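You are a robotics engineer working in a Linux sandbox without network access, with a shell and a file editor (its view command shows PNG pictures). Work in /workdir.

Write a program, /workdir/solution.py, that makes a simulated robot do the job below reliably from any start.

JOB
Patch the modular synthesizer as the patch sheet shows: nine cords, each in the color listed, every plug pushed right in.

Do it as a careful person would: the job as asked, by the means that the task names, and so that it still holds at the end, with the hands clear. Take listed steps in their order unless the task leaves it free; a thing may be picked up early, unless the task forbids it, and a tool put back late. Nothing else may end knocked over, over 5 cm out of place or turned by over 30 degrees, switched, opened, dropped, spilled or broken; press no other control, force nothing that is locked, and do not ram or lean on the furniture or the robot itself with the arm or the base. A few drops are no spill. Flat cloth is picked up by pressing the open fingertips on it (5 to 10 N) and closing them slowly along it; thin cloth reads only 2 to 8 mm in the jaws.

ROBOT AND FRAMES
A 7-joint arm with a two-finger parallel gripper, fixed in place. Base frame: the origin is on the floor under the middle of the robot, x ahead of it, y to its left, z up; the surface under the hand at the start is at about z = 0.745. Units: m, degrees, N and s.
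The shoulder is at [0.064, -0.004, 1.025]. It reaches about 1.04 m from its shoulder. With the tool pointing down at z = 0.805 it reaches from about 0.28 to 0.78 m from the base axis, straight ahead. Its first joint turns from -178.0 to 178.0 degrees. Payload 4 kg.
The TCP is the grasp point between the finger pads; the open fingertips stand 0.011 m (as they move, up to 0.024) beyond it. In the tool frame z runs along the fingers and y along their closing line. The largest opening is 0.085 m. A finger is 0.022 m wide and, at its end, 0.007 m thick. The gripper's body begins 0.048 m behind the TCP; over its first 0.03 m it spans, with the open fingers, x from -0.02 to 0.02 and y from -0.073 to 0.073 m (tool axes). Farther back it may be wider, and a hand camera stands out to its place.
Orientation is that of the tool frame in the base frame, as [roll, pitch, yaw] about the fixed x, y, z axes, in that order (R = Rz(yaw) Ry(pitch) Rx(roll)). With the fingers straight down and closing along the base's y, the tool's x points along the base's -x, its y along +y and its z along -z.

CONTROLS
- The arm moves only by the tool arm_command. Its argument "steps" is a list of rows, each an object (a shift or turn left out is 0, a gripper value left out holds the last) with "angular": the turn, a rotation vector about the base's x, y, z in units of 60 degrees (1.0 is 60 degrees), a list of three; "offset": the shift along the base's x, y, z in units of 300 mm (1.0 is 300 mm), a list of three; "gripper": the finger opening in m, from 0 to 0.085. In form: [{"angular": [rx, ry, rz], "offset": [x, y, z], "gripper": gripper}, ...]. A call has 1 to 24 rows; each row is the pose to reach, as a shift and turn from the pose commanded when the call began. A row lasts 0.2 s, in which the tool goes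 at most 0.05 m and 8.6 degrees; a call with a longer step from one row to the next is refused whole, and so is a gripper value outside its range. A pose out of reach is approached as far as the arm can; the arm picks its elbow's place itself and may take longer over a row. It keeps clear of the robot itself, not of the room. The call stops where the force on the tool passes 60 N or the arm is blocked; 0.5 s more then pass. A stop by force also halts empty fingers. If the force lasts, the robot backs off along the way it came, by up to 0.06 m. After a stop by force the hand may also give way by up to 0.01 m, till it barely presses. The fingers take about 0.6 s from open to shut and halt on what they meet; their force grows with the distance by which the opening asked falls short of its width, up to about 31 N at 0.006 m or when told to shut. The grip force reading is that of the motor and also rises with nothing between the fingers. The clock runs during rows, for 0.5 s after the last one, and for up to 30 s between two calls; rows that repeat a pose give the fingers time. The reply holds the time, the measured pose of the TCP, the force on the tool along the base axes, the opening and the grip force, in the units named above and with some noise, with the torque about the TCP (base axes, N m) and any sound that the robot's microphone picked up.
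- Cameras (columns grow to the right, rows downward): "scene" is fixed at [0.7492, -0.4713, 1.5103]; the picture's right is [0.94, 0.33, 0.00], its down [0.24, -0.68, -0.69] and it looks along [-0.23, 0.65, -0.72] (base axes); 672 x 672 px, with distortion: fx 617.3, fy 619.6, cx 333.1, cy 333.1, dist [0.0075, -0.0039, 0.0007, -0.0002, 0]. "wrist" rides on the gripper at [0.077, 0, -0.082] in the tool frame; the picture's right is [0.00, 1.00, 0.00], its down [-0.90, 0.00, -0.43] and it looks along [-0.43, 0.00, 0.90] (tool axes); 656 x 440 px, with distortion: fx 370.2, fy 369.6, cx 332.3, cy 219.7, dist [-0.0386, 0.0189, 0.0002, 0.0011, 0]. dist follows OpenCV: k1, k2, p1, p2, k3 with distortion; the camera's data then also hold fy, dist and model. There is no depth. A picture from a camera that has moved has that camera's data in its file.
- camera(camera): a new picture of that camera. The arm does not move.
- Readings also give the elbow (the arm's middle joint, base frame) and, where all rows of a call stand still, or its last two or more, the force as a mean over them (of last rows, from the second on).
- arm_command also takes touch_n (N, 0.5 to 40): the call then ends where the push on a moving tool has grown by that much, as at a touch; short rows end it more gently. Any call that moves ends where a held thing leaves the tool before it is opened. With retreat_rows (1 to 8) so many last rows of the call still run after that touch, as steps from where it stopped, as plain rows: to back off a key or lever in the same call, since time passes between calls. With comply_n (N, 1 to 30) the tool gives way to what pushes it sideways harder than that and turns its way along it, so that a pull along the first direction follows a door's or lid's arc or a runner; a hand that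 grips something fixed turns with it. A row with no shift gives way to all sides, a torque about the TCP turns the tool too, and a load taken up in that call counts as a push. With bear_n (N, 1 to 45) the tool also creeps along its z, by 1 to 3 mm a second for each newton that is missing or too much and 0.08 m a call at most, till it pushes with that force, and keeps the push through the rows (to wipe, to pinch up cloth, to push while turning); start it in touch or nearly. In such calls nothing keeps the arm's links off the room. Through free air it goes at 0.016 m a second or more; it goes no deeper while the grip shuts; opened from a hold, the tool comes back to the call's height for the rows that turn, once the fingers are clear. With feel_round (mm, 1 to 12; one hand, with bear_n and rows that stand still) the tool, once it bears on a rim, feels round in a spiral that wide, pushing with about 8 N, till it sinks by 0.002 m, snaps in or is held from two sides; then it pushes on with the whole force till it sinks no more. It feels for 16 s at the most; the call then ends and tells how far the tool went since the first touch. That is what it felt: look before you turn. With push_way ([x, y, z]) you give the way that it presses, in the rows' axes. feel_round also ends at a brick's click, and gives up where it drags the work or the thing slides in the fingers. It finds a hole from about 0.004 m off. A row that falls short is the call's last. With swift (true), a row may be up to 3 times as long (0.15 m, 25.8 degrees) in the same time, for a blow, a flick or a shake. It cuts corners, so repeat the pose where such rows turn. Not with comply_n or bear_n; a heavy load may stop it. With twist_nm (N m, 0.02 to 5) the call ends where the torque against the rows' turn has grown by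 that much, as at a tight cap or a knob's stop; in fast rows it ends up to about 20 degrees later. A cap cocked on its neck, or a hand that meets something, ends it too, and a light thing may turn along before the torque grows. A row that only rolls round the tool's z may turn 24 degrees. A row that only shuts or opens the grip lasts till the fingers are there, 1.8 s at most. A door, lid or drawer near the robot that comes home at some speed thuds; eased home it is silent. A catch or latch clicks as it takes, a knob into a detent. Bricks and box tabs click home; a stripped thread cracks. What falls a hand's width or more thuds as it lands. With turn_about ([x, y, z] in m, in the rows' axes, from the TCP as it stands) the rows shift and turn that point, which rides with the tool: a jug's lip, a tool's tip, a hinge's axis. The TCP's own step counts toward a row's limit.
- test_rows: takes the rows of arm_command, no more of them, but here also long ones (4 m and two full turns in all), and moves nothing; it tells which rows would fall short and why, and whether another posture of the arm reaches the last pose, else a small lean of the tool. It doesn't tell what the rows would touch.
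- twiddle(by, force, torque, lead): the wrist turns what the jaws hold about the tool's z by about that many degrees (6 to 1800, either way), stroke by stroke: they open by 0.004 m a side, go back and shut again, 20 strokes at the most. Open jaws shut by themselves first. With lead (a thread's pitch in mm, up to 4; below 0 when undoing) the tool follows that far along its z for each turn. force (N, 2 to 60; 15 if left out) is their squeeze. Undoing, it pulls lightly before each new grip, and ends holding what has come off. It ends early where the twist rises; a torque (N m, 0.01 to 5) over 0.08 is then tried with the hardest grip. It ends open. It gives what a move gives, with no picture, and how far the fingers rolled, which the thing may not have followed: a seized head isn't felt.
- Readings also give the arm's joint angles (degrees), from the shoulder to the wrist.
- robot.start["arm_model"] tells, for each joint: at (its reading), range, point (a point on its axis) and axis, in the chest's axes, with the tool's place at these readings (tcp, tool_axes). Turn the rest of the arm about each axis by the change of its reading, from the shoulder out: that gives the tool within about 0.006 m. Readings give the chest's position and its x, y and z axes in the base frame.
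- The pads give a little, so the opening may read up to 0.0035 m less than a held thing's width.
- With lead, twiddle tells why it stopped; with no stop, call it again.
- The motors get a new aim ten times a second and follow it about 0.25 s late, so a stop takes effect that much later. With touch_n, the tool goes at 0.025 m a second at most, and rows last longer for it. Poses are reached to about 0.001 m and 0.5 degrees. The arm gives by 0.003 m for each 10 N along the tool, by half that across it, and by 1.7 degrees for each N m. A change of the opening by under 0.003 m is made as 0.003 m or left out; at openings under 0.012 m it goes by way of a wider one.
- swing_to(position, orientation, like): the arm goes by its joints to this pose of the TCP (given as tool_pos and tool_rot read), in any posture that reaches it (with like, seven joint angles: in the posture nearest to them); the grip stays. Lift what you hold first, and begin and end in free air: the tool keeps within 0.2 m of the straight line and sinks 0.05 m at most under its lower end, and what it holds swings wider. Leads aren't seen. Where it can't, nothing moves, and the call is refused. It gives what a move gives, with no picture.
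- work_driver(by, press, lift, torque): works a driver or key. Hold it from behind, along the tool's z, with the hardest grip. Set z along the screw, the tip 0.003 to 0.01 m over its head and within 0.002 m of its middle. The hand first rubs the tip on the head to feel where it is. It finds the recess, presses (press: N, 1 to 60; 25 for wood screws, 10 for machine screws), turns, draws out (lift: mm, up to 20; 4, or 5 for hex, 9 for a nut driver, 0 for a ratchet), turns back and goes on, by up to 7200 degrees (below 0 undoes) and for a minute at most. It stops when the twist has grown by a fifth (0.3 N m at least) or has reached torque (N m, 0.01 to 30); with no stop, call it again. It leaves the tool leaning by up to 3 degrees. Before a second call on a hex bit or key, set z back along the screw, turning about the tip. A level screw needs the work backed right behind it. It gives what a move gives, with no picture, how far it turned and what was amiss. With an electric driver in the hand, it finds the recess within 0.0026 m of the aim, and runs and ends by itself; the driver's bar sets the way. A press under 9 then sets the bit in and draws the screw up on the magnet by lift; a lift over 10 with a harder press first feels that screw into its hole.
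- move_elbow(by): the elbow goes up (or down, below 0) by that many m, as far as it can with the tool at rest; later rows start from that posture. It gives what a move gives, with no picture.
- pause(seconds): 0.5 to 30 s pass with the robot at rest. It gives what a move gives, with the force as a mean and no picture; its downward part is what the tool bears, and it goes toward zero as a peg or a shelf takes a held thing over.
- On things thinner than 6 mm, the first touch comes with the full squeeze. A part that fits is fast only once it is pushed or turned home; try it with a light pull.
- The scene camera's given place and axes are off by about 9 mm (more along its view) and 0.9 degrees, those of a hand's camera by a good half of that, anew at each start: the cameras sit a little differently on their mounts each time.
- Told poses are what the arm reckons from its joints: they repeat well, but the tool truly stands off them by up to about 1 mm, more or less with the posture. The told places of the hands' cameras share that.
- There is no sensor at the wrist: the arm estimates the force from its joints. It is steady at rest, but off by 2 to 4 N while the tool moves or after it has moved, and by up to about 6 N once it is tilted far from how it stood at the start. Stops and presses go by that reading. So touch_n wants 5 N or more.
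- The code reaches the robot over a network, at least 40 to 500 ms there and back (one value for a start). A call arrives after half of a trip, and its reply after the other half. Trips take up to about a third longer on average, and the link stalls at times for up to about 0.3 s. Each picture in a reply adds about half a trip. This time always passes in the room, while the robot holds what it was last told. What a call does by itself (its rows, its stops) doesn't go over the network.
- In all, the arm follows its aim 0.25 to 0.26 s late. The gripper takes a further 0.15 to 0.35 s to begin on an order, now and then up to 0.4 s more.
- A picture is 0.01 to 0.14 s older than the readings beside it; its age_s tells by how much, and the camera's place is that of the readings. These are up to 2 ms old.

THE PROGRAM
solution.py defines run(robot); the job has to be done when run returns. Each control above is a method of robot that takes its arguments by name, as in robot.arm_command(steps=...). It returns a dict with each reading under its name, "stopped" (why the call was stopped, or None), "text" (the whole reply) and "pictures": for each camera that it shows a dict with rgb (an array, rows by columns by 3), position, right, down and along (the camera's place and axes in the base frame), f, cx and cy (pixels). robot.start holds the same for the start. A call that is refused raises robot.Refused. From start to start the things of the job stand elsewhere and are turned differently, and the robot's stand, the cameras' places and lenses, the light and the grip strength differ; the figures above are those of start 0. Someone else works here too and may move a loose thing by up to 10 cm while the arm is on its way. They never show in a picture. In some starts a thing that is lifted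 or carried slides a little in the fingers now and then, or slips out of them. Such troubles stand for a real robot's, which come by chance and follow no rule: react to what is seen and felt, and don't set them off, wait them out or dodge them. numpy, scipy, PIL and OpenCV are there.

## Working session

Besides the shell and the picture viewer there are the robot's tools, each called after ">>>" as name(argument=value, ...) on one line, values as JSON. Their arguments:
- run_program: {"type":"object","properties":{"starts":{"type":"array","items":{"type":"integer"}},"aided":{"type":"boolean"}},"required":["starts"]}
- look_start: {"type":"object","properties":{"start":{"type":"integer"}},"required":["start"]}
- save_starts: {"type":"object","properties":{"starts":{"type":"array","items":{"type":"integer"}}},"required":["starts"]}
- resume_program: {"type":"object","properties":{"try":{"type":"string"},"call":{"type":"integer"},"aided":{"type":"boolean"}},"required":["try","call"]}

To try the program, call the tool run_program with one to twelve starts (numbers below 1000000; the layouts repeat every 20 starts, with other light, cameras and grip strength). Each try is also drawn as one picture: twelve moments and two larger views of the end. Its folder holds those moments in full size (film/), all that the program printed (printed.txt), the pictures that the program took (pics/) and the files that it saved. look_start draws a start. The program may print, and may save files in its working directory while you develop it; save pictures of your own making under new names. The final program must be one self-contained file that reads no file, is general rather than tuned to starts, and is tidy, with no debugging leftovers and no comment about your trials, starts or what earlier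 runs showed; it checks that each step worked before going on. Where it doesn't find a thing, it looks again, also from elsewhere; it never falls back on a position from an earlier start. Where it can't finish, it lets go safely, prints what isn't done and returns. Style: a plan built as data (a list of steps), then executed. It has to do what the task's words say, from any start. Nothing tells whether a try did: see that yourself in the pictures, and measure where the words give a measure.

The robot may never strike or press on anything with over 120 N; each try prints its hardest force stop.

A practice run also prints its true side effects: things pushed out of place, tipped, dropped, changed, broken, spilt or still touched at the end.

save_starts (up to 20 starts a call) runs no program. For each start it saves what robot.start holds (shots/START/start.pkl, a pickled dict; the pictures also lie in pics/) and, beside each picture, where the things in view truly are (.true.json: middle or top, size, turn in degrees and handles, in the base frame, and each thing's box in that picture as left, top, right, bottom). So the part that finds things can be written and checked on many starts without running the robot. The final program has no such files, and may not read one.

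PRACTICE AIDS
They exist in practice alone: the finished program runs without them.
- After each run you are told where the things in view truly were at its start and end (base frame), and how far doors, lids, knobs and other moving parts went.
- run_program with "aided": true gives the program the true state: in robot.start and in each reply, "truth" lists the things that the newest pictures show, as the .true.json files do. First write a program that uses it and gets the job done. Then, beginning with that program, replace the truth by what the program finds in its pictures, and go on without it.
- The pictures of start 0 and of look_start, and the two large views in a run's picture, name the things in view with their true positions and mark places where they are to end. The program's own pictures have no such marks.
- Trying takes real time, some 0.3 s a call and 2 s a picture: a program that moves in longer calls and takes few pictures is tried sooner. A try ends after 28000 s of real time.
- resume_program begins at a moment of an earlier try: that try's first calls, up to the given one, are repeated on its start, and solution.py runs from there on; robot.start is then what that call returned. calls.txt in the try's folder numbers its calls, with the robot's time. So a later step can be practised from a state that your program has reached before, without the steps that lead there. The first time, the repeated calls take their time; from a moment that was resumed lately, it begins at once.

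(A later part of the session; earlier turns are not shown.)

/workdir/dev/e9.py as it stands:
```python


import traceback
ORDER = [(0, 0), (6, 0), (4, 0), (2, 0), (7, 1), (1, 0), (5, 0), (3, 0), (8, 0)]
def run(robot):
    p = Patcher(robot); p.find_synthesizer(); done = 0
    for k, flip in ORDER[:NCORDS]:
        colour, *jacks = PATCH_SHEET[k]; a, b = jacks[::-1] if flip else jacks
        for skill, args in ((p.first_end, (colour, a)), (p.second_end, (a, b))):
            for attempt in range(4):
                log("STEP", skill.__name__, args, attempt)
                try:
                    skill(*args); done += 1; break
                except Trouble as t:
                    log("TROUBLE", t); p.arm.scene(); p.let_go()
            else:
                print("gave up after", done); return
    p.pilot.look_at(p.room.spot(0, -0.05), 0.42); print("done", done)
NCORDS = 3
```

```bash
cd /workdir; wc -l src/*.py dev/e9.py; cat src/a_head.py src/b_view.py
```

```text
  246 src/a_head.py
  283 src/b_view.py
  170 src/c_plugs.py
  196 src/d_arm.py
  169 src/e_room.py
  178 src/f_pilot.py
  481 src/g_skills.py
   19 dev/e9.py
 1742 total
"""Patch the modular synthesizer as its patch sheet shows.

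A plug is taken from the table with the hand leaning over its cord, turned upright and pushed into its jack.
Places on the synthesizer are given in the panel frame: x along the panel to the right, y to its back, z up,
with the origin on the panel in the middle of the upper row of jacks. Poses are 4 x 4 matrices.
"""
import itertools
from dataclasses import dataclass
import os, pickle, time  #DBG

import cv2
import numpy as np
from scipy.spatial.transform import Rotation

cv2.setNumThreads(1)

# ---------------------------------------------------------------- the job

PATCH_SHEET = [
    ("yellow", "CLOCK: BEAT", "STEPS: CLOCK"),
    ("yellow", "CLOCK: BAR", "WOBBLE: RESET"),
    ("yellow", "STEPS: GATE", "SHAPE: GATE"),
    ("blue", "STEPS: PITCH", "TONE: PITCH"),
    ("blue", "WOBBLE: SINE", "FILTER: SWEEP"),
    ("blue", "SHAPE: OUT", "LEVEL: GAIN"),
    ("red", "TONE: RAMP", "FILTER: IN"),
    ("red", "FILTER: OUT", "LEVEL: IN"),
    ("red", "LEVEL: OUT", "MAIN: IN"),
]
COLOURS = ("yellow", "blue", "red")

# Module, its upper jacks from left to right, its lower jack. Light and dark modules alternate.
MODULES = [
    ("CLOCK", ["BEAT"], "BAR"),
    ("STEPS", ["CLOCK", "GATE"], "PITCH"),
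    ("WOBBLE", ["RESET", "SINE"], "SQUARE"),
    ("TONE", ["PITCH", "RAMP"], "PULSE"),
    ("SHAPE", ["GATE"], "OUT"),
    ("FILTER", ["IN", "SWEEP"], "OUT"),
    ("LEVEL", ["IN", "GAIN"], "OUT"),
    ("MAIN", ["IN"], "PHONES"),
]
MODULE_WIDTH = 0.054
MODULE_X = (np.arange(len(MODULES)) - 3.5) * MODULE_WIDTH
PANEL_FRONT, PANEL_BACK = -0.0623, 0.0663
LOWER_ROW, KNOB_ROW = -0.0381, 0.0275
RING_RADIUS = 0.0065
CASE_HEIGHT = 0.0508
CASE_LOW, CASE_HIGH = np.array([-0.236, -0.070, -0.06]), np.array([0.236, 0.074, 0.0])
TABLE_Z = 0.745


def list_jacks():
    jacks = {}
    for x, (module, upper, lower) in zip(MODULE_X, MODULES):
        for k, name in enumerate(upper):
            shift = (k - (len(upper) - 1) / 2) * MODULE_WIDTH / 2
            jacks[f"{module}: {name}"] = np.array([x + shift, 0.0, 0.0])
        jacks[f"{module}: {lower}"] = np.array([x, LOWER_ROW, 0.0])
    return jacks


JACKS = list_jacks()

# A plug: the pin stands out of the barrel's front face, the strain relief follows behind the barrel.
PIN, BARREL, RELIEF = 0.0143, 0.024, 0.010
BARREL_RADIUS, CORD_RADIUS, CORD_LENGTH = 0.0045, 0.002, 0.285

# The hand, in the tool frame, with the fingers nearly shut.
FINGER_END, FINGER_HALF_WIDTH = 0.0244, 0.011
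PINCH = np.array([0.0, 0.0, 0.02])

X, Y, UP = np.eye(3)


class Trouble(Exception):
    """A step did not work."""


def log(*a):  #DBG
    with open("log.txt", "a") as f:  #DBG
        print(*[np.round(x, 4) if isinstance(x, (np.ndarray, float)) else x for x in a], file=f)  #DBG


# ---------------------------------------------------------------- geometry

def unit(v):
    v = np.asarray(v, float)
    return v / np.maximum(np.linalg.norm(v, axis=-1, keepdims=True), 1e-12)


def norm(v):
    return np.linalg.norm(v, axis=-1)


def rotation(vector):
    return Rotation.from_rotvec(vector).as_matrix()


def rotation_vector(matrix):
    return Rotation.from_matrix(matrix).as_rotvec()


def about(axis, degrees):
    return rotation(unit(axis) * np.radians(degrees))


def angle_between(a, b):
    return np.degrees(np.arccos(np.clip(np.sum(unit(a) * unit(b), -1), -1, 1)))


def level(v):
    return unit(v * np.array([1.0, 1.0, 0.0]))


def axes(z, x):
    """The rotation with this z axis whose x axis is nearest to the given one."""
    z = unit(z)
    x = unit(x - (x @ z) * z)
    return np.column_stack([x, np.cross(z, x), z])


def pose(place, turn=np.eye(3), point=np.zeros(3)):
    """The pose with this rotation that puts its own `point` at `place`."""
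    matrix = np.eye(4)
    matrix[:3, :3] = turn
    matrix[:3, 3] = place - turn @ point
    return matrix


def apply(frame, points):
    return points @ frame[:3, :3].T + frame[:3, 3]


def inverse(frame):
    return pose(np.zeros(3), frame[:3, :3].T, frame[:3, 3])


def shifted(frame, by):
    return pose(frame[:3, 3] + by, frame[:3, :3])


def small_pose(six):
    return pose(six[:3], rotation(six[3:]))


def between(a, b, fractions):
    """Poses on the way from a to b, along which the pinch point goes straight."""
    f = np.asarray(fractions, float)[:, None]
    turns = rotation(f * rotation_vector(b[:3, :3] @ a[:3, :3].T)) @ a[:3, :3]
    way = np.tile(np.eye(4), (len(f), 1, 1))
    way[:, :3, :3] = turns
    way[:, :3, 3] = (1 - f) * apply(a, PINCH) + f * apply(b, PINCH) - turns @ PINCH
    return way


def path_through(poses, step=0.04, turn=7.5):
    """Rows through the given poses, after the first, at most `step` m and `turn` degrees apart."""
    rows = []
    for a, b in zip(poses, poses[1:]):
        angle = norm(rotation_vector(b[:3, :3] @ a[:3, :3].T))
        length = norm(apply(b, PINCH) - apply(a, PINCH)) + angle * norm(PINCH)
        count = max(1, int(np.ceil(max(length / step, np.degrees(angle) / turn))))
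        rows.extend(between(a, b, np.arange(1, count + 1) / count))
    return np.array(rows)


def turning(a, b, long_way=False):
    """Poses from a to b that turn about the vertical, the short or the long way round, and tilt evenly meanwhile."""
    x, y, z, w = Rotation.from_matrix(b[:3, :3] @ a[:3, :3].T).as_quat()
    yaw = (2 * np.arctan2(z, w) + np.pi) % (2 * np.pi) - np.pi
    tilt = rotation_vector(rotation(-yaw * UP) @ b[:3, :3] @ a[:3, :3].T)
    yaw -= np.copysign(2 * np.pi, yaw) * long_way
    fractions = np.linspace(0, 1, 2 + int(abs(yaw) / 0.8))[1:]
    return [pose((1 - f) * apply(a, PINCH) + f * apply(b, PINCH), rotation(f * yaw * UP) @ rotation(f * tilt) @ a[:3, :3], PINCH)
            for f in fractions]


def block(xs, ys, zs):
    return np.array(list(itertools.product(xs, ys, zs)), float)


def robust_fit(misfit, x, step, scales):
    """Gauss-Newton steps that give little weight to errors beyond each of the scales in turn."""
    for scale in scales:
        error = misfit(x)
        slope = np.column_stack([(misfit(x + d) - misfit(x - d)) / (2 * step) for d in np.eye(len(x)) * step])
        weight = 1 / np.sqrt(1 + (error / scale) ** 2)
        x = x + np.clip(np.linalg.lstsq(slope * weight[:, None], -error * weight, rcond=None)[0], -3, 3)
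    return x


# ---------------------------------------------------------------- the shape of the hand

def finger_end(gap):
    """How far the fingertips stand beyond the TCP; they swing on links."""
    return np.sqrt(0.0575 ** 2 - (gap / 2 - 0.0055) ** 2) - 0.0331


def hand_parts(gap, spare=0.012):
    """The hand as blocks of eight corners each, in the tool frame; the fingers and their links come first."""
    y, z = gap / 2, finger_end(gap)
    knuckle = 0.063 + 0.12 * gap

    def link(half, inner, outer, heights):
        return np.array([[x, sides[k], heights[k]] for x in (-half, half) for sides in (inner, outer) for k in (0, 1)])

    finger = [
        block((-0.011, 0.011), (y, y + 0.007), (z - 0.0375, z)),
        link(0.008, (y + 0.007, y + 0.007), (y + 0.011, y + 0.0135), (z - 0.004, z - 0.018)),
        block((-0.008, 0.008), (y + 0.007, y + 0.0135), (z - 0.0375, z - 0.018)),
        link(0.0135 + spare / 2, (y + 0.004, 0.01), (y + 0.019 + spare, knuckle - 0.012 + spare), (z - 0.038, -0.056)),
    ]
    camera = block((-0.013, 0.013), (-0.013, 0.013), (-0.036, 0.0)) @ about(Y, -25.5).T + [0.077, 0, -0.082]
    body = [
        block((-0.02, 0.02), (-knuckle, knuckle), (-0.08, -0.048)),
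        block((-0.027, 0.027), (-0.04, 0.04), (-0.3, -0.07)),
        block((-0.04, 0.04), (-0.027, 0.027), (-0.3, -0.07)),
        block((-0.058, -0.03), (-0.017, 0.017), (-0.12, -0.07)),
        block((0.03, 0.075), (-0.047, 0.047), (-0.165, -0.125)),
        camera,
    ]
    return finger + [part * [1, -1, 1] for part in finger] + body


def hand_points(gap):
    """Points all over the hand, closest together on the fingers."""
    points = []
    for index, part in enumerate(hand_parts(gap)):
        corners = part.reshape(2, 2, 2, 3)
        spacing = 0.005 if index % 4 < 3 and index < 8 else 0.009 if index < 9 or index > 12 else 0.016
        edges = (corners[1, 0, 0], corners[0, 1, 1] - corners[0, 0, 1] + corners[0, 0, 0], corners[0, 0, 1])
        steps = [np.linspace(0, 1, int(np.ceil(norm(edge - corners[0, 0, 0]) / spacing)) + 1) for edge in edges]
        weights = [np.column_stack([1 - f, f]) for f in steps]
        grid = np.einsum("ai,bj,ck,ijkd->abcd", *weights, corners)
        skin = np.ones(grid.shape[:3], bool)
        skin[1:-1, 1:-1, 1:-1] = False
        points.append(grid[skin])
    return np.concatenate(points)


OPENING = 0.016
HAND = hand_points(OPENING)
FINGERTIPS = block(np.linspace(-0.011, 0.011, 9), [side * y for side in (-1, 1) for y in (0.0065, 0.009, 0.012, 0.015, 0.018)],
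                   FINGER_END - np.array([0, 0.003, 0.006]))
FINGERTIPS = FINGERTIPS[(np.abs(FINGERTIPS[:, 1]) < 0.016) | (FINGERTIPS[:, 2] < FINGER_END - 0.002)]
# ---------------------------------------------------------------- pictures

def sample(image, pixels):
    """Bilinear values of an image at pixel places of any shape."""
    flat = np.asarray(pixels, np.float32).reshape(-1, 2)
    padded = np.zeros((len(flat) // 256 * 256 + 256, 2), np.float32)
    padded[:len(flat)] = flat
    values = cv2.remap(image, padded.reshape(-1, 256, 2), None, cv2.INTER_LINEAR, borderMode=cv2.BORDER_REPLICATE)
    return values.reshape(-1)[:len(flat)].reshape(np.shape(pixels)[:-1])


def disc(radius):
    return cv2.getStructuringElement(cv2.MORPH_ELLIPSE, (2 * radius + 1, 2 * radius + 1))


class View:
    """A picture with its camera."""

    def __init__(self, picture, gap=None):
        self.rgb = picture["rgb"]
        self.focal = np.array([picture["f"], picture.get("fy", picture["f"])], float)
        self.centre = np.array([picture["cx"], picture["cy"]], float)
        self.distortion = np.array(picture.get("dist", np.zeros(5)), float)
        turn = Rotation.from_matrix(np.column_stack([picture[k] for k in ("right", "down", "along")])).as_matrix()
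        self.told = self.camera = pose(np.array(picture["position"], float), turn)
        self.grey = cv2.cvtColor(self.rgb, cv2.COLOR_RGB2GRAY).astype(np.float32)
        self.gap, self.tool = gap, None
        self.hand = np.zeros(self.grey.shape, np.float32)
        self._masks, self._fields = None, {}

    def mount_on_hand(self, told_mount, correction):
        """Place a hand camera's view by the camera's true seat, and mark what the fingers hide."""
        self.camera = self.told @ small_pose(correction)
        self.tool = self.told @ inverse(told_mount)
        self.hand = np.zeros(self.grey.shape, np.float32)
        for part in hand_parts(self.gap, spare=0)[:9]:
            hull = cv2.convexHull(self.project(apply(self.tool, part)).astype(np.float32))
            cv2.fillConvexPoly(self.hand, np.round(hull).astype(np.int32), 1.0)
        return self

    @property
    def place(self):
        return self.camera[:3, 3]

    def project(self, points, camera=None):
        camera = self.camera if camera is None else camera
        local = (points - camera[:3, 3]) @ camera[:3, :3]
        depth = np.maximum(local[..., 2], 1e-4)
        x, y = np.clip(local[..., 0] / depth, -4, 4), np.clip(local[..., 1] / depth, -4, 4)
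        k1, k2, p1, p2, k3 = self.distortion
        r = np.minimum(x * x + y * y, 2.0)
        radial = 1 + r * (k1 + r * (k2 + r * k3))
        bent = np.stack([x * radial + 2 * p1 * x * y + p2 * (r + 2 * x * x),
                         y * radial + p1 * (r + 2 * y * y) + 2 * p2 * x * y], -1)
        return bent * self.focal + self.centre

    def rays(self, pixels):
        """Directions through pixels, scaled to unit depth."""
        matrix = np.array([[self.focal[0], 0, self.centre[0]], [0, self.focal[1], self.centre[1]], [0, 0, 1]])
        flat = cv2.undistortPoints(np.asarray(pixels, float).reshape(-1, 1, 2), matrix, self.distortion)[:, 0]
        return np.column_stack([flat, np.ones(len(flat))]) @ self.camera[:3, :3].T

    def pixel_size(self, points):
        """Metres per pixel at these points."""
        return np.maximum((points - self.place) @ self.camera[:3, 2], 1e-4) / self.focal[0]

    def shows(self, pixels, margin=2):
        """Which pixel places lie in the picture and are not behind the hand."""
        height, width = self.grey.shape
        inside = np.all((pixels >= margin) & (pixels <= np.array([width, height]) - 1 - margin), -1)
        return inside & (sample(self.hand, pixels) < 0.5)

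    @property
    def masks(self):
        if self._masks is None:
            self._masks = colour_masks(self.rgb)
        return self._masks

    @property
    def cords(self):
        return self.masks["yellow"] | self.masks["blue"] | self.masks["red"]

    def field(self, colour):
        """Signed distance in pixels to the outline of a colour, positive inside; other cords may cross it."""
        if colour not in self._fields:
            mask = self.masks[colour]
            mask = mask | (cv2.morphologyEx(mask, cv2.MORPH_CLOSE, disc(7)) & cv2.dilate(self.cords & ~mask, disc(1)))
            inner = cv2.distanceTransform(mask, cv2.DIST_L2, cv2.DIST_MASK_PRECISE)
            outer = cv2.distanceTransform(1 - mask, cv2.DIST_L2, cv2.DIST_MASK_PRECISE)
            signed = np.where(mask > 0, inner - 0.5, 0.5 - np.minimum(outer, 200)).astype(np.float32)
            self._fields[colour] = cv2.GaussianBlur(signed, (0, 0), 0.6)
        return self._fields[colour]


def colour_masks(rgb):
    """Where a picture shows the yellow, blue and red of the cords."""
    hue, saturation, value = cv2.split(cv2.cvtColor(cv2.GaussianBlur(rgb.astype(np.float32), (0, 0), 0.6), cv2.COLOR_RGB2HSV))
    chroma = saturation * value
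    masks = {
        "yellow": (hue > 36) & (hue < 70) & (saturation > 0.55) & (chroma > 22),
        "blue": (hue > 205) & (hue < 240) & (saturation > 0.42) & (chroma > 22),
        "red": ((hue < 13) | (hue > 345)) & (saturation > 0.55) & (chroma > 25),
    }
    return {name: cv2.morphologyEx(mask.astype(np.uint8), cv2.MORPH_CLOSE, disc(1)) for name, mask in masks.items()}


# ---------------------------------------------------------------- finding the panel

def panel_edges():
    """Points on the printed edges of the panel, their normals from dark to light, and which are straight."""
    points, normals = [], []
    half = MODULE_WIDTH / 2 - 0.0003
    for x in MODULE_X[::2]:
        for side in (-1, 1):
            for y in np.linspace(PANEL_FRONT + 0.004, PANEL_BACK - 0.004, 25):
                points.append([x + side * half, y, 0])
                normals.append(-side * X)
        for y, normal in ((PANEL_FRONT, Y), (PANEL_BACK, -Y)):
            for shift in np.linspace(-0.016, 0.016, 9):
                points.append([x + shift, y, 0])
                normals.append(normal)
    straight = len(points)
    for jack in JACKS.values():
        light = np.floor(jack[0] / MODULE_WIDTH) % 2 == 0
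        for angle in np.linspace(0, 2 * np.pi, 16, endpoint=False):
            out = np.array([np.cos(angle), np.sin(angle), 0])
            points.append(jack * [1, 1, 0] + RING_RADIUS * out)
            normals.append(out if light else -out)
    return np.array(points), np.array(normals), np.arange(len(points)) < straight


EDGE_POINTS, EDGE_NORMALS, EDGE_STRAIGHT = panel_edges()


def panel_pose(four):
    return pose(four[:3], rotation(UP * four[3]))


def panel_numbers(panel):
    return np.append(panel[:3, 3], np.arctan2(panel[1, 0], panel[0, 0]))


def guess_panels(view, height):
    """Likely poses of the panel, from its stripes in a picture laid flat at the panel's height."""
    cell, reach, half = 0.005, 220, 46
    xs = np.arange(-reach, reach + 1) * cell
    grid = np.stack([*np.meshgrid(xs, xs), np.full((len(xs), len(xs)), height)], -1)
    pixels = view.project(grid)
    flat = cv2.GaussianBlur(np.log(sample(view.grey, pixels) + 15), (0, 0), 1)
    flat = np.tanh((flat - cv2.GaussianBlur(flat, (0, 0), 8)) / 0.25) * view.shows(pixels)
    local = grid[reach - half:reach + half + 1, reach - half:reach + half + 1]
    places = grid[half:-half, half:-half]
    found = []
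    for yaw in np.radians(np.arange(-180, 180, 2.0)):
        turn = rotation(UP * yaw)
        x, y = local @ turn[:, 0], local @ turn[:, 1]
        inside = (np.abs(x) < 4 * MODULE_WIDTH) & (y > PANEL_FRONT) & (y < PANEL_BACK)
        stripes = np.where(np.floor(x / MODULE_WIDTH) % 2 == 0, 1, -1) * inside / inside.sum()
        match = cv2.matchTemplate(flat.astype(np.float32), stripes.astype(np.float32), cv2.TM_CCORR)
        match[places @ turn[:, 1] < 0.15] = -1
        best = np.unravel_index(match.argmax(), match.shape)
        found.append((match[best], np.append(places[best], yaw)))
    guesses = []
    for score, four in sorted(found, key=lambda item: -item[0]):
        if score > 0.2 and all(norm(four[:2] - other[:2]) > 0.04 for other in guesses):
            guesses.append(four)
    return [panel_pose(four) for four in guesses[:3]]


@dataclass
class Edges:
    """Points in space that were matched to edges in a picture."""
    points: np.ndarray
    pixels: np.ndarray
    normals: np.ndarray
    sought: int

    def misfit(self, view, frame, camera):
        return np.sum((view.project(apply(frame, self.points), camera) - self.pixels) * self.normals, 1)


def match_edges(view, frame, points, tangents, normals, reach, on_hand=False):
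    """Find edges that go from dark to light along their normals, within `reach` of where they are expected."""
    offsets = np.linspace(-reach, reach, 25)
    pixels = view.project(apply(frame, points[:, None] + offsets[:, None] * normals[:, None]))
    free = (on_hand | view.shows(pixels).all(1)) & (sample(view.cords.astype(np.float32), pixels).max(1) < 0.3)
    profile = sample(view.grey, pixels) + 10
    slope = np.gradient(cv2.GaussianBlur(profile, (5, 1), 1), axis=1)
    peak = np.clip(slope.argmax(1), 2, len(offsets) - 3)
    rows = np.arange(len(points))
    before, at, after = (slope[rows, peak + k] for k in (-1, 0, 1))
    fine = np.clip(0.5 * (after - before) / np.maximum(2 * at - before - after, 1e-6), -1, 1)
    rise = profile[rows, np.minimum(peak + 5, 24)] / profile[rows, np.maximum(peak - 5, 0)]
    good = free & (rise > 1.25) & (at >= slope.max(1))
    found = pixels[rows, peak] + fine[:, None] * (pixels[rows, peak + 1] - pixels[rows, peak - 1]) / 2
    across = unit((view.project(apply(frame, points + 1e-3 * tangents)) - pixels[:, 12])[:, ::-1] * [1, -1])
    return Edges(points[good], found[good], across[good], free.sum())


def match_panel(view, panel, reach):
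    use = EDGE_STRAIGHT | (reach < 0.0035)
    return match_edges(view, panel, EDGE_POINTS[use], np.cross(UP, EDGE_NORMALS[use]), EDGE_NORMALS[use], reach)


def fit_panel(views, panel, reaches):
    """Fit the panel's pose to views; also gives the share of its visible edges that agree."""
    first = numbers = panel_numbers(panel)

    def misfit(x):
        return np.concatenate([edges.misfit(view, panel_pose(x), view.camera) for view, edges in zip(views, matches)])

    for reach in reaches:
        matches = [match_panel(view, panel_pose(numbers), reach) for view in views]
        if sum(len(edges.points) for edges in matches) < 30:
            return panel, 0.0
        numbers = robust_fit(lambda x: np.append(misfit(x), np.tile((x - first) * [2, 2, 40, 0.5], 8)),
                             numbers, 1e-5, max(0.4, reach * 300) * np.array([4, 2, 1, 1]))
    return panel_pose(numbers), np.sum(np.abs(misfit(numbers)) < 0.9) / sum(edges.sought for edges in matches)


def find_panel(view, guesses=None):
    """The best fit of the panel to one view, and its share of agreeing edges; the stripes repeat, so neighbours are tried."""
    guesses = guess_panels(view, TABLE_Z + CASE_HEIGHT) if guesses is None else guesses
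    fits = [fit_panel([view], shifted(guess, guess[:3, 0] * 2 * MODULE_WIDTH * k), (0.012, 0.006, 0.003))
            for guess in guesses for k in (0, -1, 1)]
    return max(fits, key=lambda fit: fit[1], default=(None, 0.0))


# ---------------------------------------------------------------- the hand camera's seat

def finger_edges(gap):
    """Points on the outline of the fingertips as the hand camera sees it, their tangents and outward normals."""
    near, far, inner, end = 0.0087, -0.0108, gap / 2 + 0.0001, finger_end(gap)
    edges = []
    for side in (1, -1):
        edges += [([near, side * (inner + k), end], Y, unit(X + UP)) for k in np.linspace(0.0015, 0.0055, 6)]
        edges += [([near, side * (inner + 0.0071), end - k], UP, side * Y) for k in np.linspace(0.001, 0.004, 3)]
        edges += [([k, side * inner, end], X, -side * Y) for k in np.linspace(-0.009, 0.007, 6)]
        edges += [([far, side * inner, end - k], UP, -side * Y) for k in np.linspace(0.002, 0.012, 4)]
    return [np.array(column, float) for column in zip(*edges)]


def search_seat(views, told_mount, correction):
    """The shift of the hand camera with which the fingers best cover their place in the pictures."""
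    shifts = block(np.linspace(-0.016, 0.016, 27), np.linspace(-0.016, 0.016, 27), np.linspace(-0.034, 0.034, 29))
    seat = told_mount @ small_pose(np.append(np.zeros(3), correction[3:]))
    scores = 0.0
    for view in views:
        points, _, normals = finger_edges(view.gap)
        light = np.log(cv2.GaussianBlur(view.grey, (0, 0), 1.5) + 10)
        places = points - (shifts @ told_mount[:3, :3].T)[:, None]
        outside, inside = (sample(light, view.project(places + k * normals, seat)) for k in (0.001, -0.001))
        scores = scores + np.clip(outside - inside, -0.3, 0.5).sum(1)
    return shifts[scores.argmax()]


def calibrate(views, panel, told_mount):
    """The panel's pose and the hand camera's correction, from the panel's print and the fingers' outline."""
    first = numbers = np.append(panel_numbers(panel), np.zeros(6))

    def misfit(x):
        correction = small_pose(x[4:])
        parts = [0.5 * edges.misfit(view, panel_pose(x), view.told @ correction) for view, edges in zip(views, printed)]
        parts += [edges.misfit(view, np.eye(4), told_mount @ correction) for view, edges in zip(views, fingers)]
        return np.concatenate(parts + [np.tile((x - first) * ([1, 1, 5, 0.2] + [5] * 3 + [4] * 3), 8)])

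    for panel_reach, finger_reach in ((0.012, 0), (0.006, 0), (0.003, 0), (0.003, 0.002), (0.0015, 0.001)):
        for view in views:
            view.mount_on_hand(told_mount, numbers[4:])
        printed, fingers = [match_panel(view, panel_pose(numbers), panel_reach) for view in views], []
        if finger_reach > 0.001:
            numbers = np.concatenate([numbers[:4], search_seat(views[:3], told_mount, numbers[4:]), numbers[7:]])
        if finger_reach:
            fingers = [match_edges(view.mount_on_hand(told_mount, numbers[4:]), view.tool, *finger_edges(view.gap), finger_reach, True)
                       for view in views]
        numbers = robust_fit(misfit, numbers, 1e-5, max(0.4, panel_reach * 150) * np.array([16, 4, 2, 1, 1]))
    for view in views:
        view.mount_on_hand(told_mount, numbers[4:])
    agreeing = [np.mean(np.abs(edges.misfit(view, view.tool, view.camera)) < 1) * len(edges.points) / max(edges.sought, 1)
                for view, edges in zip(views, fingers) if len(edges.points)]
    return panel_pose(numbers), numbers[4:], np.median(agreeing or [0])
```

```bash
cd /workdir; cat src/c_plugs.py src/d_arm.py
```

```text
# ---------------------------------------------------------------- finding plugs

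@dataclass
class Plug:
    colour: str
    front: np.ndarray    # middle of the barrel's front face
    axis: np.ndarray     # from the cord to the pin
    misfit: float = 0.0  # of its outline in the pictures, in metres

    def at(self, along):
        return self.front + np.multiply.outer(along, self.axis)

    @property
    def middle(self):
        return self.at(-BARREL / 2)

    def moved(self, frame):
        return Plug(self.colour, apply(frame, self.front), frame[:3, :3] @ self.axis, self.misfit)


def outline_table():
    """Points of a plug's coloured outline: place along it, radius, angle from its side toward its front."""
    half = [(s, BARREL_RADIUS, 0) for s in np.linspace(-0.023, -0.002, 7)]
    half += [(-0.027, 0.0036, 0), (-0.03, 0.0032, 0), (-0.033, 0.0027, 0)]
    half += [(0, BARREL_RADIUS, angle) for angle in (20, 40, 55, 70, 84)]
    return np.array(half + [(s, radius, 180 - angle) for s, radius, angle in half])


OUTLINE = outline_table()


def outline(front, axis, eye):
    """Points in space on the outline of plugs as seen from `eye`; works on arrays of plugs."""
    sight = unit(eye - front + axis * BARREL / 2)
    side = unit(np.cross(axis, sight))
    forward = np.cross(side, axis) * np.where(np.sum(axis * sight, -1, keepdims=True) < 0, 1, -1)
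    along, radius, angle = (OUTLINE[:, k, None] for k in range(3))
    return (front[..., None, :] + along * axis[..., None, :]
            + radius * (np.cos(np.radians(angle)) * side[..., None, :] + np.sin(np.radians(angle)) * forward[..., None, :]))


def colour_depth(view, colour, points):
    """How far, in metres, points appear inside a colour, and which of them the view shows."""
    pixels = view.project(points)
    return sample(view.field(colour), pixels) * view.pixel_size(points), view.shows(pixels)


def plug_misfit(views, colour, front, axis):
    """Mean distance of plugs' outlines from the outline of their colour, over the views that show them."""
    total, count = 0.0, 0.0
    spine = front[..., None, :] + np.array([-0.004, -0.012, -0.021, -0.03, -0.039])[:, None] * axis[..., None, :]
    for view in views:
        depth, shown = colour_depth(view, colour, outline(front, axis, view.place))
        inner, _ = colour_depth(view, colour, spine)
        error = np.minimum(np.abs(depth), 0.002).mean(-1) + np.clip(0.0005 - inner, 0, 0.002).mean(-1)
        seen = shown.mean(-1) > 0.9
        total, count = total + error * seen, count + seen
    return np.where(count > 0, total / np.maximum(count, 1), 1.0), count


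def shows_plug(view, plug):
    return view.shows(view.project(outline(plug.front, plug.axis, view.place))).mean() > 0.9


def lying_on(ground):
    return [(0.0, ground + BARREL_RADIUS), (-BARREL, ground + BARREL_RADIUS)]


def fit_plug(views, plug, rests=()):
    """Fit a plug to the views that show it; `rests` are places along it whose heights are known."""
    views = [view for view in views if shows_plug(view, plug)]
    across = axes(plug.axis, np.roll(plug.axis, 1) * [1, -1, 1] + 1e-3)[:, :2]

    def unpack(x):
        axis = unit(plug.axis + across @ x[3:] / 20)
        return plug.middle + x[:3] / 1000 + axis * BARREL / 2, axis

    def misfit(x):
        front, axis = unpack(x)
        parts = [colour_depth(view, plug.colour, outline(front, axis, view.place))[0] * 1000 for view in views]
        parts += [np.full(12, (front[2] + along * axis[2] - height) * 1000) for along, height in rests]
        return np.concatenate(parts + [x * 0.03])

    x = robust_fit(misfit, np.zeros(5), 0.1, (0.8, 0.5, 0.3, 0.3, 0.3, 0.3))
    front, axis = unpack(x)
    return Plug(plug.colour, front, axis, float(plug_misfit(views, plug.colour, front, axis)[0]))


def sphere_directions(count):
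    k = np.arange(count) + 0.5
    z, angle = 1 - 2 * k / count, np.pi * (1 + 5 ** 0.5) * k
    return np.column_stack([np.sqrt(1 - z * z) * np.cos(angle), np.sqrt(1 - z * z) * np.sin(angle), z])


def ridge_pixels(view, colour):
    """Pixels along the middle of a colour's patches, and the half width there."""
    field = view.field(colour)
    rows, columns = np.nonzero((field > 1.0) & (field > cv2.dilate(field, disc(1)) - 0.3))
    return np.column_stack([columns, rows]).astype(float), field[rows, columns]


def best_plugs(views, colour, seeds, scores, directions, limit, rests=(), views_needed=1):
    """Plugs that fit at the seed points, the best first."""
    plugs = []
    shifts = np.linspace(-0.01, 0.01, 7)[:, None, None] + BARREL / 2
    for _ in range(16):
        if not len(seeds):
            break
        near = norm(seeds - seeds[scores.argmax()]) < 0.012
        weights = np.exp((scores[near] - scores.max()) / 0.0003)
        centre = weights @ seeds[near] / weights.sum()
        fronts = (centre + shifts * directions).reshape(-1, 3)
        tried = np.tile(directions, (len(shifts), 1))
        errors, count = plug_misfit(views, colour, fronts, tried)
        errors[count < views_needed] = 1
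        first = errors.argmin()
        second = np.where(tried @ tried[first] < 0.5, errors, 1).argmin()
        fits = [fit_plug(views, Plug(colour, fronts[k], tried[k]), rests) for k in (first, second) if errors[k] < 0.0016]
        plug = min(fits, key=lambda fit: fit.misfit, default=None)
        if plug is not None and plug.misfit < limit:
            plugs.append(plug)
            near |= norm(seeds[:, None] - plug.at(np.linspace(-0.03, 0, 7))).min(1) < 0.006
        seeds, scores = seeds[~near], scores[~near]
    return distinct(plugs)


def distinct(plugs):
    kept = []
    for plug in sorted(plugs, key=lambda plug: plug.misfit):
        spine = plug.at(np.linspace(-BARREL, 0, 6))
        if all(other.colour != plug.colour or norm(spine - other.middle).min() > 0.007 for other in kept):
            kept.append(plug)
    return kept


def lying_plugs(view, colour, table):
    """Plugs of a colour that lie on the table, from one view."""
    pixels, half_width = ridge_pixels(view, colour)
    if not len(pixels):
        return []
    rays = view.rays(pixels)
    height = table + BARREL_RADIUS
    points = view.place + rays * ((height - view.place[2]) / np.minimum(rays[:, 2], -0.05))[:, None]
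    radius = half_width * view.pixel_size(points)
    thick = (radius > 0.0031) & (radius < 0.007) & (rays[:, 2] < -0.3)
    angles = np.radians(np.arange(0, 360, 10))
    directions = np.column_stack([np.cos(angles), np.sin(angles), 0 * angles])
    return best_plugs([view], colour, points[thick], -np.abs(radius[thick] - 0.0045), directions, 0.0007, lying_on(table))


def plugs_in_space(views, colour, wanted):
    """Plugs of a colour in any attitude, from views taken from several places; `wanted` limits the search."""
    seeds = []
    for view in views:
        pixels, half_width = ridge_pixels(view, colour)
        if len(pixels):
            depths = np.outer(view.focal[0] * BARREL_RADIUS / half_width, np.linspace(0.72, 1.3, 40))
            points = (view.place + view.rays(pixels)[:, None] * depths[..., None]).reshape(-1, 3)
            seeds.append(points[wanted(points)])
    seeds = np.concatenate(seeds or [np.zeros((0, 3))])
    if not len(seeds):
        return []
    depths, shown = map(np.array, zip(*(colour_depth(view, colour, seeds) for view in views)))
    thick = shown & (depths > 0.003)
    good = (thick.sum(0) >= 2) & (thick.sum(0) >= shown.sum(0) - 1)
    scores = np.where(thick, np.minimum(depths, 0.0045) - 0.0025, 0).sum(0)
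    plugs = best_plugs(views, colour, seeds[good], scores[good], sphere_directions(220), 0.0008, views_needed=2)
    return [plug for plug in plugs if wanted(plug.middle[None])[0]]


# ---------------------------------------------------------------- the arm

class Kinematics:
    """The arm's joints, for many postures at once."""

    def __init__(self, start):
        model, chest = start["arm_model"], np.array(start["chest position"])
        self.zero, self.range = np.radians(model["at"]), np.radians(model["range"])
        self.points, self.axes = np.array(model["point"]) + chest, unit(model["axis"])
        self.tool = pose(np.array(model["tcp"]) + chest, Rotation.from_matrix(np.array(model["tool_axes"]).T).as_matrix())
        self.cross = np.array([np.cross(np.eye(3), axis) for axis in self.axes])
        self.shoulder = self.points[1]

    def forward(self, joints):
        """Tool places, tool rotations, Jacobians and the joints' places."""
        turn, shift = np.tile(np.eye(3), (len(joints), 1, 1)), np.zeros((len(joints), 3))
        points, directions = [], []
        for angle, point, axis, cross in zip((joints - self.zero).T, self.points, self.axes, self.cross):
            points.append(turn @ point + shift)
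            directions.append(turn @ axis)
            turn = turn @ (np.eye(3) + np.sin(angle)[:, None, None] * cross + (1 - np.cos(angle))[:, None, None] * (cross @ cross))
            shift = points[-1] - turn @ point
        place = turn @ self.tool[:3, 3] + shift
        points, directions = np.stack(points, 1), np.stack(directions, 1)
        jacobian = np.concatenate([np.cross(directions, place[:, None] - points), 0.3 * directions], 2).transpose(0, 2, 1)
        return place, turn @ self.tool[:3, :3], jacobian, points

    def step(self, joints, goals, wish=None):
        """One least-motion step toward the goal poses: new joints, error before it, the elbow's height."""
        place, turn, jacobian, points = self.forward(joints)
        error = np.concatenate([goals[:, :3, 3] - place, 0.3 * rotation_vector(goals[:, :3, :3] @ turn.transpose(0, 2, 1))], 1)
        solver = jacobian.transpose(0, 2, 1) @ np.linalg.inv(jacobian @ jacobian.transpose(0, 2, 1) + 2e-5 * np.eye(6))
        change = (solver @ error[..., None])[..., 0]
        if wish is not None:
            change += wish - (solver @ jacobian @ wish[..., None])[..., 0]
        change *= np.minimum(1, 0.35 / np.maximum(np.abs(change).max(1, keepdims=True), 1e-9))
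        return joints + change, norm(error), points[:, 3, 2]

    def drift(self, joints):
        """How far the tool gives sideways for each metre that it gives upward under a push."""
        jacobian = self.forward(joints[None])[2][0, :3]
        give = jacobian @ (np.array([1, 2, 1.3, 1, 1, 1, 1]) * jacobian[2])
        return give / give[2] - UP

    def margin(self, joints):
        """Degrees to the nearest end of a joint's range; the elbow's ends count as a little farther off."""
        room = np.minimum(joints - self.range[:, 0], self.range[:, 1] - joints)
        room[..., 3] = np.minimum(2 * (self.range[3, 1] - joints[..., 3]), joints[..., 3] - np.radians(12))
        return np.degrees(room.min(-1))

    def postures(self, goals):
        """For each pose the plainest posture, elbow up, and its margin, which is negative out of reach."""
        goals = np.repeat(np.asarray(goals), 4, 0)
        wrist = goals[:, :3, 3] - 0.31 * goals[:, :3, 2] - self.shoulder
        bearing = np.arctan2(wrist[:, 1], wrist[:, 0])
        joints = np.tile([[0, 0.5, 0, 1.5, 0, q6, q7] for q6 in (1.1, -0.9) for q7 in (1.0, -1.0)], (len(goals) // 4, 1))
        joints[:, 0] = bearing
        for k in range(45):
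            wish = np.maximum(self.range[:, 0] + 0.25 - joints, 0) - np.maximum(joints - self.range[:, 1] + 0.25, 0)
            wish[:, 2] -= 0.4 * joints[:, 2]
            joints, error, _ = self.step(joints, goals, wish * (k < 38))
            joints[:, ::2] = (joints[:, ::2] + np.pi) % (2 * np.pi) - np.pi
            joints[:, 1::2] = np.clip(joints[:, 1::2], self.range[1::2, 0], self.range[1::2, 1])
        margin = np.where(error < 0.002, self.margin(joints), -1 - 100 * error)
        cost = np.abs(joints[:, 2::2]) @ [1, 0.5, 0.2] + 0.2 * np.maximum(12 - margin, 0) + 10 * (margin < 0)
        best = np.arange(0, len(goals), 4) + cost.reshape(-1, 4).argmin(1)
        return joints[best], margin[best]

    def track(self, joints, paths):
        """What the arm makes of rows: last joints, least margin and lowest elbow, for several paths."""
        joints = np.broadcast_to(joints, (len(paths), 7)).copy()
        margin, elbow = np.full(len(paths), 90.0), np.full(len(paths), 9.0)
        for k in range(max(map(len, paths))):
            goals = np.array([path[min(k, len(path) - 1)] for path in paths])
            for _ in range(3):
                joints, error, height = self.step(joints, goals)
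            margin = np.minimum(margin, np.where(error < 0.003, self.margin(joints), -1))
            elbow = np.minimum(elbow, height)
        return joints, margin, elbow


class Arm:
    """The robot's controls, in terms of poses."""

    def __init__(self, robot):
        self.robot = robot
        start = robot.start
        if "arm_model" not in start:  #DBG
            start = pickle.load(open(f"/workdir/shots/{int(os.getcwd().split('start')[-1].split('_')[0]) % 20}/start.pkl", "rb"))  #DBG
        self.kinematics = Kinematics(start)
        self.bias, self.snapped = np.eye(4), False
        self.note(robot.start)
        self.aim = self.pose
        self.mounts, self.correction = [], np.zeros(6)
        self.calls, self.began = 0, time.time()  #DBG

    def note(self, reply):
        """Take in a reply's readings; tells whether the move was done in full."""
        self.reply = reply  #DBG
        self.reading = pose(np.array(reply["tool_pos"]), Rotation.from_euler("xyz", reply["tool_rot"], degrees=True).as_matrix())
        self.pose = self.reading @ self.bias
        self.snapped |= "snap" in reply["text"]
        self.joints = np.radians(reply["joint angles"])
        self.gap = reply["finger_gap"]
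        self.force = np.array(reply["wrist_force"])
        return not reply["stopped"] and "out of reach" not in reply["text"]

    def say(self, tag, goal=None):  #DBG
        self.calls += 1; r = self.reply  #DBG
        skip = ('time', 'tool_pos', 'tool_rot', 'wrist_force', 'ft_torque', 'finger_gap', 'gripper_force', 'joint angles', 'elbow', 'chest position', 'chest axes', "joints allow a turn about the tool's z of", 'mean force')  #DBG
        extra = [l for l in r['text'].split('\n') if l.split(':')[0] not in skip]  #DBG
        err = '' if goal is None else np.round((self.pose[:3, 3] - goal[:3, 3]) * 1e3, 1)  #DBG
        log(f"    #{self.calls} {tag} t={r['time']} w={time.time() - self.began:.0f}", r['tool_pos'], err, 'F', r['wrist_force'], r['finger_gap'], np.round(r['joint angles']).astype(int), *extra)  #DBG

    def follow(self, rows, grip=None, **options):
        """Go through the rows; tells whether all were reached."""
        for first in range(0, len(rows), 24):
            part = rows[first:first + 24]
            steps = [{"offset": ((row[:3, 3] - self.aim[:3, 3]) / 0.3).tolist(),
                      "angular": (np.degrees(rotation_vector(row[:3, :3] @ self.aim[:3, :3].T)) / 60).tolist()} for row in part]
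            if grip is not None:
                steps[0]["gripper"] = float(grip)
            done = self.note(self.robot.arm_command(steps=steps, **options))
            self.say(f"rows{len(steps)}", part[-1])  #DBG
            self.aim = part[-1] if done else self.pose
            if not done:
                return False
        return True

    def move(self, *poses, step=0.04, turn=7.5, rest=0, grip=None, **options):
        rows = path_through([self.aim, *poses], step, turn)
        return self.follow(np.concatenate([rows] + [rows[-1:]] * rest), grip, **options)

    def shift(self, by, **options):
        return self.move(shifted(self.aim, by), **options)

    def grip(self, gap):
        self.follow([self.aim], gap)

    def swing(self, goal, joints):
        try:
            done = self.note(self.robot.swing_to(
                position=goal[:3, 3].tolist(), orientation=Rotation.from_matrix(goal[:3, :3]).as_euler("xyz", degrees=True).tolist(),
                like=np.degrees(joints).tolist()))
        except self.robot.Refused as e:  #DBG
            log("swing refused", e); self.calls += 1  #DBG
            return False  #DBG
        except self.robot.Refused:
            return False
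        self.say("swing", goal)  #DBG
        self.aim = self.pose
        return done

    @property
    def told_mount(self):
        """The hand camera's pose in the tool frame, as the robot tells it."""
        mean = np.mean(self.mounts, 0)
        return pose(mean[:3, 3], Rotation.from_matrix(mean[:3, :3]).as_matrix())

    def view_of(self, picture):
        view = View(picture, self.gap)
        if not self.correction.any():
            self.mounts.append(inverse(self.reading) @ view.told)
        return view.mount_on_hand(self.told_mount, self.correction)

    def look(self, pressing=False):
        """A view from the hand. It tells the tool's pose best, so later moves count from it unless the hand presses."""
        reply = self.robot.camera(camera="wrist")
        self.snapped |= "snap" in reply["text"]
        picture = reply["pictures"]["wrist"]
        view = self.view_of(picture)
        self.calls += 1; view.n = self.calls; log(f"    #{self.calls} look", np.round((view.tool[:3, 3] - self.aim[:3, 3]) * 1e3, 1), np.degrees(rotation_vector(view.tool[:3, :3] @ self.aim[:3, :3].T)).round(1))  #DBG
        os.makedirs("d", exist_ok=True); cv2.imwrite(f"d/{self.calls:04d}.png", view.rgb[:, :, ::-1]); pickle.dump(dict(pic={k: v for k, v in picture.items() if k != "rgb"}, gap=self.gap, pose=self.pose, mount=self.told_mount, corr=self.correction), open(f"d/{self.calls:04d}.pkl", "wb"))  #DBG
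        self.pose, self.bias = view.tool, inverse(self.reading) @ view.tool
        if not pressing:
            self.aim = view.tool
        return view

    def scene(self):
        view = View(self.robot.camera(camera="scene")["pictures"]["scene"])
        self.calls += 1; log(f"    #{self.calls} scene"); os.makedirs("d", exist_ok=True); cv2.imwrite(f"d/{self.calls:04d}s.png", view.rgb[:, :, ::-1])  #DBG
        return view


CAMERA_MOUNT = pose(np.array([0.077, 0, -0.081]), axes([-0.43, 0, 0.903], Y))


def viewpoint(target, distance, sight, heading):
    """The tool pose whose camera looks along `sight`, with the heading upward in the picture and the target above the fingers."""
    turn = axes(sight, np.cross(heading, UP))
    return pose(target, turn, distance * np.array([0, -0.12, 1])) @ inverse(CAMERA_MOUNT)


def leaning(direction, degrees):
    """The direction that leans from straight down toward a level direction."""
    return about(np.cross(direction, UP), degrees) @ -UP
```

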